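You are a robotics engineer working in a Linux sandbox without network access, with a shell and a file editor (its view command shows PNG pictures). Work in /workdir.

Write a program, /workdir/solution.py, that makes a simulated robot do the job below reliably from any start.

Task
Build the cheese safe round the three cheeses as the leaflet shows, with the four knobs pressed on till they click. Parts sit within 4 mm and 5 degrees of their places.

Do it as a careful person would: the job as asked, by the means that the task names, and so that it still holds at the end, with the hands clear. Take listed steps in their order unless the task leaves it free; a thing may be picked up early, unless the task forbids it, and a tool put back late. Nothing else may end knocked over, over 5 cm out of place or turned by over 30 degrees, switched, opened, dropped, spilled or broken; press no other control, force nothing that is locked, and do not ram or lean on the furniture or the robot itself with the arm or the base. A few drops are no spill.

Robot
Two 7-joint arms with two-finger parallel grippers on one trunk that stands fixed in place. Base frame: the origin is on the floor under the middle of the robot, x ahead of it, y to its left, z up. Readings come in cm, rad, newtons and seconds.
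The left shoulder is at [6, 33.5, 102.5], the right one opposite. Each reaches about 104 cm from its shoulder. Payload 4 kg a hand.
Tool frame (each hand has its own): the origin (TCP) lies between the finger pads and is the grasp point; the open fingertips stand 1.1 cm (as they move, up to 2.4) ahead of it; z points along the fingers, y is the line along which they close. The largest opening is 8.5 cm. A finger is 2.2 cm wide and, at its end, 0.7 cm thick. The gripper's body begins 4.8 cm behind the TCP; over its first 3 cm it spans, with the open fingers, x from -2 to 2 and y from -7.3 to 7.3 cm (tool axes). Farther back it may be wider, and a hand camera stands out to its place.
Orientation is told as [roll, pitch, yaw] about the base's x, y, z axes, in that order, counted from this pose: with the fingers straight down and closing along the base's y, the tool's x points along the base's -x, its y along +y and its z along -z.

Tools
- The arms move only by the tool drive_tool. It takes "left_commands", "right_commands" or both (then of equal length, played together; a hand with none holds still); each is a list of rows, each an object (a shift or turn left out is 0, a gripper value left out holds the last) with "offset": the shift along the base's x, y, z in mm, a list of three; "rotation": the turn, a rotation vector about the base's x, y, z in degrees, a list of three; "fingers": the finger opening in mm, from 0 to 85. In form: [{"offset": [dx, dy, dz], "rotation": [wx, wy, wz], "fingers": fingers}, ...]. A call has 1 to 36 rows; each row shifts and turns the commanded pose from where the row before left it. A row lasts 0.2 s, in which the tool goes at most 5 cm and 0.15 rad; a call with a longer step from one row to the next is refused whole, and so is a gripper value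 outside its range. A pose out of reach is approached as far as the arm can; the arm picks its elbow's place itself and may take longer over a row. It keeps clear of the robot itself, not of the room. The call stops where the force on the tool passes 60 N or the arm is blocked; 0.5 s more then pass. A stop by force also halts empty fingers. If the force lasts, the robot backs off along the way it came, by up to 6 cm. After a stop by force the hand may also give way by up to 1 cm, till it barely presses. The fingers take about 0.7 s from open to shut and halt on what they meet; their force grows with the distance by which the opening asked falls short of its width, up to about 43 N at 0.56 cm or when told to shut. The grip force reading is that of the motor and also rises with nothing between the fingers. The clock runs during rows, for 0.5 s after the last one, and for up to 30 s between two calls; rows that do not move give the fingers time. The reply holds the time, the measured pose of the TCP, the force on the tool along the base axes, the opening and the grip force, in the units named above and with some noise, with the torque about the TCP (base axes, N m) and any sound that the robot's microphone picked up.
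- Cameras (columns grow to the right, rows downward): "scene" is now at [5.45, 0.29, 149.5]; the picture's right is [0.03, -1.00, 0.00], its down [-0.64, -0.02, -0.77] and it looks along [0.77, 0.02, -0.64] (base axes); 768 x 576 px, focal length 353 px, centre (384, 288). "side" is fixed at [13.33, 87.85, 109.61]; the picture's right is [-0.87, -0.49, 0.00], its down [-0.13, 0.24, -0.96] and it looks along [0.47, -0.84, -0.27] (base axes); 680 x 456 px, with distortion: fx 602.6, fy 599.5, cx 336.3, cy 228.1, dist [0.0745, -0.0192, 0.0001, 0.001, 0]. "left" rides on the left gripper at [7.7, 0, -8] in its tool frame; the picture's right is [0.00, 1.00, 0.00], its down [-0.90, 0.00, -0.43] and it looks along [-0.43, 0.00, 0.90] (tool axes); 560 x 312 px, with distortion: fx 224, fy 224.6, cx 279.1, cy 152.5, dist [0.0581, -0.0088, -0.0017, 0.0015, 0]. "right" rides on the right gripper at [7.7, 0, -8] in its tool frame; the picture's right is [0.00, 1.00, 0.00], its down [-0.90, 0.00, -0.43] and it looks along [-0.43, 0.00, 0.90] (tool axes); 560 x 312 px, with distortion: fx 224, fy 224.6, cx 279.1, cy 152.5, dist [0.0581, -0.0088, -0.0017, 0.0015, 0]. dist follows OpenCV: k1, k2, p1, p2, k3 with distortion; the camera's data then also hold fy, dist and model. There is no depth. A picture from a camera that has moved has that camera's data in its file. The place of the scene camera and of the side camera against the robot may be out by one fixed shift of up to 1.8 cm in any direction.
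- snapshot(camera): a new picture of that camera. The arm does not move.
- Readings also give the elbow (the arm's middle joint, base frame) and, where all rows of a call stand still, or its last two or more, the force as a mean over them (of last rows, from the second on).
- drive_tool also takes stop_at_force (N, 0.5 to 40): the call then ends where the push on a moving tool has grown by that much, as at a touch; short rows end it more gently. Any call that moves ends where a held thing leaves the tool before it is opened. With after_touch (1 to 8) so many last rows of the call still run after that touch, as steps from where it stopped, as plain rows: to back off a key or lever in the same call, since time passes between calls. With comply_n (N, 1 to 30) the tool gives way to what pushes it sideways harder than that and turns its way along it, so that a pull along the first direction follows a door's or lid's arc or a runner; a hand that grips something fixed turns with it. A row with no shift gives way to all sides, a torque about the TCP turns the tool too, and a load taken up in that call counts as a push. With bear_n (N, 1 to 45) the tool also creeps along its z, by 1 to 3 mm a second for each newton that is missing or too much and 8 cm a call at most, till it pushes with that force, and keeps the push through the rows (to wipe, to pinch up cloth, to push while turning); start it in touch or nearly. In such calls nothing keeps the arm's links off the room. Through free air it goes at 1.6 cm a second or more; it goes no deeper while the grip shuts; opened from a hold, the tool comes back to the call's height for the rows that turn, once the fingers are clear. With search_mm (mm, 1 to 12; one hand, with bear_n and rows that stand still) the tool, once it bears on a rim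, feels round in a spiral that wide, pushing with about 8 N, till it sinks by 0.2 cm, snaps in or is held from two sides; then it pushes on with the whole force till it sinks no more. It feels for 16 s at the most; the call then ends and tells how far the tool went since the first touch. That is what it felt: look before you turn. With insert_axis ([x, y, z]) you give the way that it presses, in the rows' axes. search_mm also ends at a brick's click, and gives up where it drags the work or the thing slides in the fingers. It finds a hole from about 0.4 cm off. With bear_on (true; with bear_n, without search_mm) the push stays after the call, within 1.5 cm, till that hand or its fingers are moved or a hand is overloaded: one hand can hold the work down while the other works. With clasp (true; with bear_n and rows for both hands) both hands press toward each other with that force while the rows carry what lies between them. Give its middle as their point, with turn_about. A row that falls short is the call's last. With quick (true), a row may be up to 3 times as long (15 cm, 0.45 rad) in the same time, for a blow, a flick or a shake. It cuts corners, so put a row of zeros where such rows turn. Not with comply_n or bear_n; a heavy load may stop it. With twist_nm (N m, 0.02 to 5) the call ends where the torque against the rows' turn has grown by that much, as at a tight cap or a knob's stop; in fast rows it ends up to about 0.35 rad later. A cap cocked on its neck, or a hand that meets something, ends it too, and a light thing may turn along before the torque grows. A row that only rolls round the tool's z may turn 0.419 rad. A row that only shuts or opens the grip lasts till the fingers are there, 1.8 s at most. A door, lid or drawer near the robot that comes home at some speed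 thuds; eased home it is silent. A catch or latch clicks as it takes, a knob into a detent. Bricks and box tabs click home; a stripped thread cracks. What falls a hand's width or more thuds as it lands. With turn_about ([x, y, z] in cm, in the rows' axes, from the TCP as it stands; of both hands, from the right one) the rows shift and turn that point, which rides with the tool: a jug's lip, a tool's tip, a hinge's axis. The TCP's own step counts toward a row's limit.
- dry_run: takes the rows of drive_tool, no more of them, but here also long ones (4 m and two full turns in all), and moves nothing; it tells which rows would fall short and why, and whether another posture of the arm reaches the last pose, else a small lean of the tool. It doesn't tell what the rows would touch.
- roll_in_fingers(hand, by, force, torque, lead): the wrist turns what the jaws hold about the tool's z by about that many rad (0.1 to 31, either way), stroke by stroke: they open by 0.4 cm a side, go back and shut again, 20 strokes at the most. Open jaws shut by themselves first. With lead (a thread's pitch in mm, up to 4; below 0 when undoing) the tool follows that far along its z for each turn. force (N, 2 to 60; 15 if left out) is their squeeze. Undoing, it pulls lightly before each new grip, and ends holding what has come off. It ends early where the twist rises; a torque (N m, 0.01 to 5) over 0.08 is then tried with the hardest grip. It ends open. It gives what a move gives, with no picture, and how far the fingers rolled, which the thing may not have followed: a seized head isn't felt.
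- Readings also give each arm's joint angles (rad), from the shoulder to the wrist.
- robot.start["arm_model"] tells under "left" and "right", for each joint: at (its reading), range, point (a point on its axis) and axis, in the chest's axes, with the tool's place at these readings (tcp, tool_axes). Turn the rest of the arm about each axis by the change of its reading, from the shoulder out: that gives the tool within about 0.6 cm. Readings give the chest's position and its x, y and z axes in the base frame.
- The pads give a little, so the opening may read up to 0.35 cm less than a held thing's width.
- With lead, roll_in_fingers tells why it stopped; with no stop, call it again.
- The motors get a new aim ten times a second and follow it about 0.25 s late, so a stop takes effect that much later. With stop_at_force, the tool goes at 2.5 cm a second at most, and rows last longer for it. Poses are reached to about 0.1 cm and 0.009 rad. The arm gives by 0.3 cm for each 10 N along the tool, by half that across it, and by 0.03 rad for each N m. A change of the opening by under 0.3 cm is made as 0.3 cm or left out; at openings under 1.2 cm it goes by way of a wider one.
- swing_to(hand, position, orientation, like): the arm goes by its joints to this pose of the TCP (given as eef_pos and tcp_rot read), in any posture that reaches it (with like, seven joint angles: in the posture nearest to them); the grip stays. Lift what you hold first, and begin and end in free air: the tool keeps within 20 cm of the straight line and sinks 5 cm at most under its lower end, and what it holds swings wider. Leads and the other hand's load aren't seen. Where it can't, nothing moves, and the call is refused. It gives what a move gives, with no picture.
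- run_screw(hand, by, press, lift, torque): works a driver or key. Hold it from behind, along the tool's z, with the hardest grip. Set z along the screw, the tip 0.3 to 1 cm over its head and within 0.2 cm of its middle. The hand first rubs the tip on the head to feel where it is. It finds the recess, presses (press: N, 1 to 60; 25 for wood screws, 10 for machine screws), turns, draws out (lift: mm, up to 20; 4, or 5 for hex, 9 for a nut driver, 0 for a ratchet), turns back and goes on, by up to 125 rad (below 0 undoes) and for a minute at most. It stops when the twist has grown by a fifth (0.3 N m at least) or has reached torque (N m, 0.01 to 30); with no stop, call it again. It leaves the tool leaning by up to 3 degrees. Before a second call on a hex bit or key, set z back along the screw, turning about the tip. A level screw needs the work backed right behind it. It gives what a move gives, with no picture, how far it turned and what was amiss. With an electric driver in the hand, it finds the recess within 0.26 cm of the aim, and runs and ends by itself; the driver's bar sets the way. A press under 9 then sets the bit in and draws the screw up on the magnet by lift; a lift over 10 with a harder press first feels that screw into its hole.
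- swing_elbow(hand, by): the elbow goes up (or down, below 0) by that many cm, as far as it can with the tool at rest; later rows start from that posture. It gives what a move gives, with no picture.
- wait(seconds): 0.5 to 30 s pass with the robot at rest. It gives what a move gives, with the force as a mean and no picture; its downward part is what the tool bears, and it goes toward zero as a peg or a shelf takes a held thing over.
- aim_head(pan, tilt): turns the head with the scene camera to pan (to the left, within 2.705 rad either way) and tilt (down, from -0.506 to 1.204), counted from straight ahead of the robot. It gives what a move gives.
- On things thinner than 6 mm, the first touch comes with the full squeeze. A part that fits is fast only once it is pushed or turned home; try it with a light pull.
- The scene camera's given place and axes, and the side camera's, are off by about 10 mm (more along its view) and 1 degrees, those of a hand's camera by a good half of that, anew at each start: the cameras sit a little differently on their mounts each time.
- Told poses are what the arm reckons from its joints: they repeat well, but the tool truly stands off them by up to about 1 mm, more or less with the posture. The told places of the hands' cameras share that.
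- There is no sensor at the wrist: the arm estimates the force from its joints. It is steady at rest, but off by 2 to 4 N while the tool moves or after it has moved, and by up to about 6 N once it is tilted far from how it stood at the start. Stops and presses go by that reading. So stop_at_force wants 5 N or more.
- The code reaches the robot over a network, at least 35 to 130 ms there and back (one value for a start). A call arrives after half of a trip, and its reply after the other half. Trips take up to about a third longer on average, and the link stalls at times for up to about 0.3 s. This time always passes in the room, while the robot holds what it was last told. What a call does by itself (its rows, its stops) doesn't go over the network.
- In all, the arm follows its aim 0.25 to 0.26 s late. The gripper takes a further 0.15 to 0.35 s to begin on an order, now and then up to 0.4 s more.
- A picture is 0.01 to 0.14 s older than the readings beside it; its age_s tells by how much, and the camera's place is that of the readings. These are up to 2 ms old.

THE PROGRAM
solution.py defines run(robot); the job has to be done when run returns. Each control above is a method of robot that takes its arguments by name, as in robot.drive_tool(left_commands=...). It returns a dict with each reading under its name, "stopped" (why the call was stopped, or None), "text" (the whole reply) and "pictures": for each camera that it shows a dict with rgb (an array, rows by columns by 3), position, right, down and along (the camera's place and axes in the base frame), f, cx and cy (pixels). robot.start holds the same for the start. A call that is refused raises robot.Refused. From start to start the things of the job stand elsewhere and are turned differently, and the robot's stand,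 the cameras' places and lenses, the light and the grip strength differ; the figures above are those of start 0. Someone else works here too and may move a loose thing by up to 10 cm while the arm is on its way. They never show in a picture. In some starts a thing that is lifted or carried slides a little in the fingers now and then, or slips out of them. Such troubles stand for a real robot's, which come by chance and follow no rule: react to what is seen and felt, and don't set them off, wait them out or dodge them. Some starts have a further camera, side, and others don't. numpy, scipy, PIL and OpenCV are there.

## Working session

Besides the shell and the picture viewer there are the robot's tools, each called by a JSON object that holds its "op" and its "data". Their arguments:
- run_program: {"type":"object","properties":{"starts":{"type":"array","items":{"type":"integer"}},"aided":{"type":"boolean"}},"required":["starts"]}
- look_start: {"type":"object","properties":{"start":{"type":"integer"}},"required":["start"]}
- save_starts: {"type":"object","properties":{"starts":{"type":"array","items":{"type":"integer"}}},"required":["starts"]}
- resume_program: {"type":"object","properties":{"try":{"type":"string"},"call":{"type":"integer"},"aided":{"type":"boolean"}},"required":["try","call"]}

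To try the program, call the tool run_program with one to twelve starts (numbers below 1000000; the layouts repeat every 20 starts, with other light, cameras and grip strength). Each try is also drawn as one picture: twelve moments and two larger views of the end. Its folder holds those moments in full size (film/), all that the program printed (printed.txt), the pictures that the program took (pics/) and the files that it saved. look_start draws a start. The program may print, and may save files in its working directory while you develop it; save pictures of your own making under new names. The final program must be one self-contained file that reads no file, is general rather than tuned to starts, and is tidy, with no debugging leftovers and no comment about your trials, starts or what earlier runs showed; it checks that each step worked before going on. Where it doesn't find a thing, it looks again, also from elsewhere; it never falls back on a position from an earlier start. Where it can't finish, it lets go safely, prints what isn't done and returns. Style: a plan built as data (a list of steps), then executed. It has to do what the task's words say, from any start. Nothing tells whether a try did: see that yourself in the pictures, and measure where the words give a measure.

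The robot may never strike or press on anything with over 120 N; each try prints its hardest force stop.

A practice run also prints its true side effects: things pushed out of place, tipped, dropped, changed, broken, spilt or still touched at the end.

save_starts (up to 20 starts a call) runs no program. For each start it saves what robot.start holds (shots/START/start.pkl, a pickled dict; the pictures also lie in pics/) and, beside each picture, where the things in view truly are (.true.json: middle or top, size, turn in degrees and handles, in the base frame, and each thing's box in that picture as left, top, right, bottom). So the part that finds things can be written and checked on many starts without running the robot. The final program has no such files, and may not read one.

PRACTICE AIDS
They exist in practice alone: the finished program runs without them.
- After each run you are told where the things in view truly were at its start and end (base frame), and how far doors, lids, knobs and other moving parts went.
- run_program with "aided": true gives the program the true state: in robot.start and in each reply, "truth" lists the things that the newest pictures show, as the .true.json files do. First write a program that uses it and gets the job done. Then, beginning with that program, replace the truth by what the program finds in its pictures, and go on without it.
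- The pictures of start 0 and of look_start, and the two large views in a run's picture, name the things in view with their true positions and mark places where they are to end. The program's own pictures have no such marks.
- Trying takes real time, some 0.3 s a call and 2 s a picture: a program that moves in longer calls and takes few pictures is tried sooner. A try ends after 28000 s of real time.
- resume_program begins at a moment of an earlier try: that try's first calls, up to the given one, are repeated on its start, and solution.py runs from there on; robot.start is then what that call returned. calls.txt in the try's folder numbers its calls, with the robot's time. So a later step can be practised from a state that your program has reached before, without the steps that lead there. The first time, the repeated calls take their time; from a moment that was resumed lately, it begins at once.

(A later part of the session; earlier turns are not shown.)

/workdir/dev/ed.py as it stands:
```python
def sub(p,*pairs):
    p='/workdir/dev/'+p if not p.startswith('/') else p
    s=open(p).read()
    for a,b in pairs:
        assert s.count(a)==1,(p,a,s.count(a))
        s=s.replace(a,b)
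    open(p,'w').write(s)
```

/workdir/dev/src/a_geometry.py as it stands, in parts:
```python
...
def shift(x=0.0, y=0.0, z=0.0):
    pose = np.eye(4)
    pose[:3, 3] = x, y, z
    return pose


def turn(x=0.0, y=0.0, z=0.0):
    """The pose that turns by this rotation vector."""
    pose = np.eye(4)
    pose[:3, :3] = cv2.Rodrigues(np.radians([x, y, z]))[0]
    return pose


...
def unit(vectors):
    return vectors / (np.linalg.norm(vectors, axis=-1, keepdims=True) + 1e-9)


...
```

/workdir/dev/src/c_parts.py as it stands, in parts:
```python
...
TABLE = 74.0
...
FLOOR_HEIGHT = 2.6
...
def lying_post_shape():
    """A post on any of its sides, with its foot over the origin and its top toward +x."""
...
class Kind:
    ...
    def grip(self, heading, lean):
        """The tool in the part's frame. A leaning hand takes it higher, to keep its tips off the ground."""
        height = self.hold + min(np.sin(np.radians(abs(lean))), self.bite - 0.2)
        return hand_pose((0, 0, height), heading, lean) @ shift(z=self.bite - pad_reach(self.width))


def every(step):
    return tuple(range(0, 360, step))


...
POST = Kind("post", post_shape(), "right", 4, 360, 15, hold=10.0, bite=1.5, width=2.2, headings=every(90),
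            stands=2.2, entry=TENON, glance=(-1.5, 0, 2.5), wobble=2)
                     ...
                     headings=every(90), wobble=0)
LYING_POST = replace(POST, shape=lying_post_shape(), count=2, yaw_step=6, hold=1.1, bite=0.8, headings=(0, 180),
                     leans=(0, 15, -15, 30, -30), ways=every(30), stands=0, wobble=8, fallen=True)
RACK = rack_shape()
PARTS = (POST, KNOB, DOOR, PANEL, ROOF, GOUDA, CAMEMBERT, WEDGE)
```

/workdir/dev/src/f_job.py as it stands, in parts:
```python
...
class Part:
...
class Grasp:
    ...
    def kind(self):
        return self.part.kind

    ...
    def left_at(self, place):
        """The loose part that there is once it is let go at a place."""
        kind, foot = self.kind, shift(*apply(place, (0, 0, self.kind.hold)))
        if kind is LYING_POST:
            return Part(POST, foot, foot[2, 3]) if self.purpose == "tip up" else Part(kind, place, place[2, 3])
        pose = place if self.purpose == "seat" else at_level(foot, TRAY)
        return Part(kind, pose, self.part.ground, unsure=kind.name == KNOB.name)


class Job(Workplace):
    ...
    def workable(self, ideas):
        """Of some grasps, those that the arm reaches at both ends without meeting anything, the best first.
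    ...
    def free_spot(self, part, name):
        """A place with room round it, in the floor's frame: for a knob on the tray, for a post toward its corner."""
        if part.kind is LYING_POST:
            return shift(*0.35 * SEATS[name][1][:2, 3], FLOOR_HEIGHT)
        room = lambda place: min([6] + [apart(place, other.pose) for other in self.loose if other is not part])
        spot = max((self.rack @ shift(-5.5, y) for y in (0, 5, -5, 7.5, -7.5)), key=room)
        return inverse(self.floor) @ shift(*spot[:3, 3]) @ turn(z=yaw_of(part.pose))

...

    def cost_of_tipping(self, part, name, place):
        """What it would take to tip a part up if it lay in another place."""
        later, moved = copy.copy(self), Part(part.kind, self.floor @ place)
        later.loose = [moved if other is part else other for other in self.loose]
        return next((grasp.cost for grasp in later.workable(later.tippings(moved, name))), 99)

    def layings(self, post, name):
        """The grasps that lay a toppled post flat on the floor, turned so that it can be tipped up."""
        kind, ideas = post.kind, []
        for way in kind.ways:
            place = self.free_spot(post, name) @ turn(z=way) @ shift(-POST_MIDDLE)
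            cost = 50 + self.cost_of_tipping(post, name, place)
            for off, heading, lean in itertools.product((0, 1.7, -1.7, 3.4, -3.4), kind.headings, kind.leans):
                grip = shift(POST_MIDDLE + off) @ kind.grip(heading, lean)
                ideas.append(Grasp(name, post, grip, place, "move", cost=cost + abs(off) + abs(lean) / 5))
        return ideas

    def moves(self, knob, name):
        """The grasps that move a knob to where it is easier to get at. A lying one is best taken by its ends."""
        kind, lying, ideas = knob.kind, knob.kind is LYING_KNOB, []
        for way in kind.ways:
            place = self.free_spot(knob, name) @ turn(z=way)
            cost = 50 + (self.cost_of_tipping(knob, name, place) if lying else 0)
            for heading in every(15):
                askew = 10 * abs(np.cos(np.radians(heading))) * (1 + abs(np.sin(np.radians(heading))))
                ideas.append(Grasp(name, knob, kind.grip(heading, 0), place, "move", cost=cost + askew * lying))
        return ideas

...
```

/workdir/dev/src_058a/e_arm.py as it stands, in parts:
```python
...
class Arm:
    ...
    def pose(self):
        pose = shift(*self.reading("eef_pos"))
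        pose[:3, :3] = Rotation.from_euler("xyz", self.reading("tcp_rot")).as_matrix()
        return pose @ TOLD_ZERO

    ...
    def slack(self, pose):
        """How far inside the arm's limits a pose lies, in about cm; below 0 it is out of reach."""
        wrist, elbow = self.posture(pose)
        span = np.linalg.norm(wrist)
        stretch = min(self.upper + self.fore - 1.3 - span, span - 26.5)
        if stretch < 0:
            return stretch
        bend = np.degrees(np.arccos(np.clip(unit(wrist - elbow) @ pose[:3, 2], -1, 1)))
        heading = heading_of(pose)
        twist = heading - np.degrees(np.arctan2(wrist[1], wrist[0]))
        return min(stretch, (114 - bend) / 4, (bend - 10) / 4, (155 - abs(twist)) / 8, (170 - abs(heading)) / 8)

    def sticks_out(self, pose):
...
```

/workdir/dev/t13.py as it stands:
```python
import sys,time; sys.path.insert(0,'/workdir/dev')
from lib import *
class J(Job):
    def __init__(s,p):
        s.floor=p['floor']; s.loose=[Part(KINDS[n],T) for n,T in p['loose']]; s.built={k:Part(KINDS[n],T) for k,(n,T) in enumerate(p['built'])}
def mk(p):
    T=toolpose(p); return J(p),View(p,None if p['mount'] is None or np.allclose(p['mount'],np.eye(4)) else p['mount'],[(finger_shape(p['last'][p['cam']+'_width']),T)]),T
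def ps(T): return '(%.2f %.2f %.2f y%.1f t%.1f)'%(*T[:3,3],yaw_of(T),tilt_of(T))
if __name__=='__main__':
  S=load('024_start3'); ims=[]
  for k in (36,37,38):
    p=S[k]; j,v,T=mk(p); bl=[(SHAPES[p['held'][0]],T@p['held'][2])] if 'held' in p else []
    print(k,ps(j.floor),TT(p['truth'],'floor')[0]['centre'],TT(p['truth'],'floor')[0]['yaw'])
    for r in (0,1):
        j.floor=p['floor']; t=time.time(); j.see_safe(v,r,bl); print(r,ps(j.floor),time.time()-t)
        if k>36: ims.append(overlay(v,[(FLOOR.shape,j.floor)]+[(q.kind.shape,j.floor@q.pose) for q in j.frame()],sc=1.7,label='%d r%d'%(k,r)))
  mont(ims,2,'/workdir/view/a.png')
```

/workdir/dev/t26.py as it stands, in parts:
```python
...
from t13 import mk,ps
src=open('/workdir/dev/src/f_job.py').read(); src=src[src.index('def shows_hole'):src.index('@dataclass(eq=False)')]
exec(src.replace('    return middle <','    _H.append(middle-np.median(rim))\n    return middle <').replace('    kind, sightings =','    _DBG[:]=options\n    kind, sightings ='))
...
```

```bash
cd /workdir/dev; python3 - <<'E'
from ed import sub
sub('src/e_arm.py',
('''        bend = np.degrees(np.arccos(np.clip(unit(wrist - elbow) @ pose[:3, 2], -1, 1)))
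''','''        forearm, fingers = unit(wrist - elbow), pose[:3, 2]
        bend = np.degrees(np.arccos(np.clip(forearm @ fingers, -1, 1)))
        backward = np.degrees(np.arcsin(unit(np.cross(forearm, np.cross(elbow, wrist))) @ fingers))
'''),
('''        return min(stretch, (114 - bend) / 4, (bend - 10) / 4, (155 - abs(twist)) / 8, (170 - abs(heading)) / 8)
''','''        return min(stretch, (114 - bend) / 4, (bend - 10) / 4, (13 - backward) / 4,
                   (155 - abs(twist)) / 8, (170 - abs(heading)) / 8)
'''))
sub('src/c_parts.py',
('''LYING_POST = replace(POST, shape=lying_post_shape(), count=2, yaw_step=6, hold=1.1, bite=0.8, headings=(0, 180),
                     leans=(0, 15, -15, 30, -30), ways=every(30), stands=0, wobble=8, fallen=True)
''','''LYING_POST = replace(POST, shape=lying_post_shape(), count=2, yaw_step=6, evidence=0.55, hold=1.1, bite=0.8,
                     headings=(0, 180), leans=(0, 15, -15, 30, -30), ways=every(15), stands=0, wobble=8, fallen=True)
FLAT_POST = replace(LYING_POST, wobble=0)
'''))
sub('src/f_job.py',
('''        if kind is LYING_POST:
            return Part(POST, foot, foot[2, 3]) if self.purpose == "tip up" else Part(kind, place, place[2, 3])
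''','''        if kind in (LYING_POST, FLAT_POST):
            return Part(POST, foot, foot[2, 3]) if self.purpose == "tip up" else Part(FLAT_POST, place, place[2, 3])
'''),
('''        if part.kind is LYING_POST:
            return shift(*0.35''','''        if part.kind.name == POST.name:
            return shift(*0.35'''),
('''        if kind is LYING_POST:
            tipped = turn(y=-90) @ shift(z=-kind.hold)
            grips = [(shift(9) @ kind.grip(180, lean), 0) for lean in (45, 55)]
''','''        if kind is FLAT_POST:
            tipped = turn(y=-90) @ shift(z=-kind.hold)
            grips = [(shift(9) @ kind.grip(heading, lean), cost) for heading, lean, cost in ((180, 45, 0), (0, -35, 3))]
'''),
('''    def cost_of_tipping(self, part, name, place):
        """What it would take to tip a part up if it lay in another place."""
        later, moved = copy.copy(self), Part(part.kind, self.floor @ place)
''','''    def cost_of_tipping(self, part, name, kind, place):
        """What it would take to tip a part up if it lay in another place."""
        later, moved = copy.copy(self), Part(kind, self.floor @ place)
'''),
("self.cost_of_tipping(post, name, place)","self.cost_of_tipping(post, name, FLAT_POST, place)"),
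("self.cost_of_tipping(knob, name, place)","self.cost_of_tipping(knob, name, kind, place)"),
('''        if part.kind is LYING_POST:
            flat = np.isclose(part.ground, TABLE + FLOOR_HEIGHT)
            return next(self.workable(self.tippings(part, name) * int(flat) + self.layings(part, name)), None)
''','''        if part.kind in (LYING_POST, FLAT_POST):
            tippings = self.tippings(part, name) if part.kind is FLAT_POST else []
            return next(self.workable(tippings + self.layings(part, name)), None)
'''))
E
python3 p2.py; cat t34.py | head -40
```

```text
0 floor [57.  6.] move lean 0 cost 53.3 h-12->-15 (1.6 s) | tip up cost 0.1 h-15 lean 45 slack 6.5 -> h-60 slack 9.0 | [np.float64(0.4)]
1 floor [52.  2.] move lean 15 cost 54.1 h-11->85 (1.7 s) | tip up cost 0.1 h85 lean 45 slack 5.0 -> h115 slack 6.3 | [np.float64(0.4)]
2 floor [53.  5.] move lean 15 cost 53.4 h-10->91 (1.7 s) | tip up cost 0.1 h91 lean 45 slack 6.0 -> h136 slack 4.2 | [np.float64(0.4)]
3 floor [52. -7.] move lean 15 cost 53.3 h1->79 (2.7 s) | tip up cost 0.1 h79 lean 45 slack 4.5 -> h109 slack 7.6 | [np.float64(0.4)]
4 floor [ 62. -12.] move lean 15 cost 53.3 h-17->64 (1.9 s) | tip up cost 0.1 h64 lean 45 slack 3.6 -> h109 slack 7.6 | [np.float64(0.4)]
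5 floor [48. -1.] move lean 30 cost 61.1 h-0->71 (2.3 s) | tip up cost 4.1 h-109 lean 35 slack 1.5 -> h-34 slack 6.5 | [np.float64(0.4)]
6 floor [53. -8.] move lean 15 cost 53.2 h8->83 (1.9 s) | tip up cost 0.0 h83 lean 45 slack 5.9 -> h98 slack 5.9 | [np.float64(0.4)]
7 floor [58. -5.] move lean 15 cost 53.2 h12->-15 (1.7 s) | tip up cost 0.1 h-15 lean 45 slack 3.1 -> h-60 slack 8.2 | [np.float64(0.4)]
8 floor [54.  5.] move lean 15 cost 53.4 h-21->96 (1.5 s) | tip up cost 0.1 h96 lean 45 slack 7.7 -> h141 slack 3.6 | [np.float64(0.4)]
9 floor [54. -5.] move lean 15 cost 53.5 h-17->74 (1.9 s) | tip up cost 0.1 h74 lean 45 slack 2.7 -> h104 slack 5.8 | [np.float64(0.4)]
10 floor [54.  6.] move lean 15 cost 54.5 h-15->92 (1.7 s) | tip up cost 0.1 h92 lean 45 slack 6.1 -> h137 slack 4.2 | [np.float64(0.4)]
11 floor [53.  5.] move lean 15 cost 53.4 h2->83 (1.6 s) | tip up cost 0.1 h83 lean 45 slack 3.9 -> h143 slack 3.3 | [np.float64(0.4)]
12 floor [54.  6.] move lean 15 cost 53.2 h-22->-7 (1.5 s) | tip up cost 0.1 h-7 lean 45 slack 4.2 -> h-52 slack 8.1 | [np.float64(0.4)]
13 floor [54. -1.] move lean 15 cost 53.3 h-3->97 (1.8 s) | tip up cost 0.0 h97 lean 45 slack 7.9 -> h112 slack 6.2 | [np.float64(0.4)]
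14 floor [54. -6.] move lean 15 cost 54.2 h-19->71 (1.8 s) | tip up cost 0.1 h71 lean 45 slack 2.4 -> h116 slack 6.8 | [np.float64(0.4)]
15 floor [48. 11.] move lean 15 cost 53.1 h-21->-12 (1.4 s) | tip up cost 0.1 h-12 lean 45 slack 8.1 -> h-57 slack 9.2 | [np.float64(0.4)]
16 floor [56.  1.] move lean 15 cost 53.4 h-9->88 (1.9 s) | tip up cost 0.1 h88 lean 45 slack 6.2 -> h133 slack 4.7 | [np.float64(0.4)]
17 floor [49. -9.] move lean 30 cost 155.0 h-16->-7 (2.9 s) | move cost 50.1 h-7 lean 0 slack 6.8 -> h-22 slack 6.8 | [np.float64(0.0)]
18 floor [59. -3.] move lean 0 cost 52.5 h-17->75 (1.8 s) | tip up cost 0.2 h75 lean 45 slack 4.1 -> h135 slack 4.4 | [np.float64(0.4)]
19 floor [58. -1.] move lean 15 cost 53.4 h-10->76 (2.0 s) | tip up cost 0.1 h76 lean 45 slack 3.9 -> h136 slack 4.2 | [np.float64(0.4)]
import sys,time,types,collections; sys.path.insert(0,'/workdir/dev')
from lib import *
from truth import truth
rng=np.random.default_rng(0)
def mock(s):
    st,T=truth(s); job=Job(types.SimpleNamespace(start=st))
    P=TT(T,'post'); D=TT(T,'door')[0]; F=TT(T,'floor')[0]
    c=np.mean([p['centre'][:2] for p in P],0); job.rack=shift(*c,TRAY)@turn(z=wrap(D['yaw']+90,180))@shift(.6)
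    job.floor=shift(*F['centre'][:2],TABLE)@turn(z=wrap(F['yaw'],90))
    for k in range(30):
        if job.is_handy(job.floor,20 if k==0 else 15): break
        job.floor=job.floor@shift(-.5)
    job.built={n:Part(*SEATS[n]) for n in SEATS if 'knob' not in n}
    return job
if __name__=='__main__':
  for s in range(20):
    job=mock(s); job.loose=[Part(KNOB,shift(*apply(job.rack,(-6.2,y,0)))) for y in (7.8,2.6,-2.6,-7.8)]
    out=[]; t=time.time()
    for n in [n for n in SEATS if 'knob' in n]:
        g=job.choose(n); job.loose.remove(g.part); job.built[n]=Part(KNOB,g.seat); out.append('%s h%.0f l%.0f c%.0f'%(g.purpose[0],heading_of(g.tool),tilt_of(g.grip),g.cost))
    t=time.time()-t; del job.built[n]
    # a fallen knob anywhere on the tray's front part: how many grasps till it is on its way to the seat
    steps=[]
    for r in range(6):
        kind=[KNOB,LYING_KNOB,LYING_KNOB,UPTURNED_KNOB][r%4]
        while 1:
            pose=shift(*apply(job.rack,(rng.uniform(-8.4,6),rng.uniform(-10.4,10.4),0)))@turn(z=rng.uniform(-180,180)*(kind is LYING_KNOB))
            if not RACK.holds(apply(inverse(job.rack)@pose,at_height(circle(1.03),.5)),0): break
        seq=''
        for k in range(8):
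            job.loose=[Part(kind,pose)]
            try: g=job.choose(n)
            except Trouble: seq+='!'; break
            seq+=g.purpose[0].upper() if not job.is_free(g.tool,3.84,.1,[g.part]) else g.purpose[0]
            if g.purpose=='seat': break
            P=job.floor@g.seat; yaw=yaw_of(P); pose=shift(*apply(P,(0,0,kind.hold))[:2],TRAY)
            if g.purpose=='tip up': kind=KNOB if kind is LYING_KNOB else LYING_KNOB
            if kind is LYING_KNOB: pose=pose@turn(z=yaw+rng.normal(0,5))
        steps.append(seq)
    print(s,'%.1fs'%t,out,steps,flush=True)
```

```bash
cd /workdir; wc -l dev/src/*.py; cat dev/p2.py
```

```text
    93 dev/src/a_geometry.py
   141 dev/src/b_shapes.py
   255 dev/src/c_parts.py
   321 dev/src/d_vision.py
   274 dev/src/e_arm.py
   886 dev/src/f_job.py
    87 dev/src/g_plan.py
  2057 total
from t13 import *
import glob
class R: pass
def job_from(run):
    f=sorted(glob.glob(f'/workdir/runs/{run}*/states.pkl'))[0]; st=[s for s in pickle.load(open(f,'rb')) if 'stand the front right' in s['what']][0]
    r=R(); r.start={'arm_model':st['model'],'chest position':np.array([0,0,102.5])}; j=Job(r); j.floor=st['floor']; j.rack=st['rack']
    j.loose=[Part(KINDS[n],T) for n,T in st['loose'] if n!='post']; j.built={n:Part(SEATS[n][0],T) for n,T in st['built'].items()}
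    return j
if __name__=='__main__':
  runs=sorted({int(f.split('start')[-1])%20:f.split('/')[-1] for f in sorted(glob.glob('/workdir/runs/049*')+glob.glob('/workdir/runs/05[07]*')+glob.glob('/workdir/runs/044*'))}.items())
  name='front right post'
  for lay,run in runs:
    j=job_from(run); post=Part(LYING_POST,j.rack@shift(-8,-3,.8)@turn(z=170)@turn(y=8),75.2); j.loose.append(post); t=time.time()
    g=j.best_grasp(post,name); out=f'{lay} floor {j.floor[:2,3].round()} '
    if g:
        out+='move lean %.0f cost %.1f h%.0f->%.0f (%.1f s)'%(tilt_of(g.grip),g.cost,heading_of(g.tool),heading_of(j.floor@g.seat@g.grip),time.time()-t)
        p2=g.left_at(j.floor@g.seat); j.loose[-1]=p2; g=j.best_grasp(p2,name)
        a=j.arms['right']; L=j.floor@g.seat@g.grip
        out+=' | %s cost %.1f h%.0f lean %.0f slack %.1f -> h%.0f slack %.1f'%(g.purpose,g.cost,heading_of(g.tool),tilt_of(g.tool),a.slack(g.tool),heading_of(L),a.slack(L))
        p3=g.left_at(j.floor@g.seat); j.loose[-1]=p3; out+=' | '+str([round(getattr(j.best_grasp(replace(p3,pose=p3.pose@turn(z=yaw_of(g.seat)+yaw_of(j.floor)+y)) if 0 else p3,name),'cost',-1),1) for y in (0,)])
    print(out,flush=True)
```

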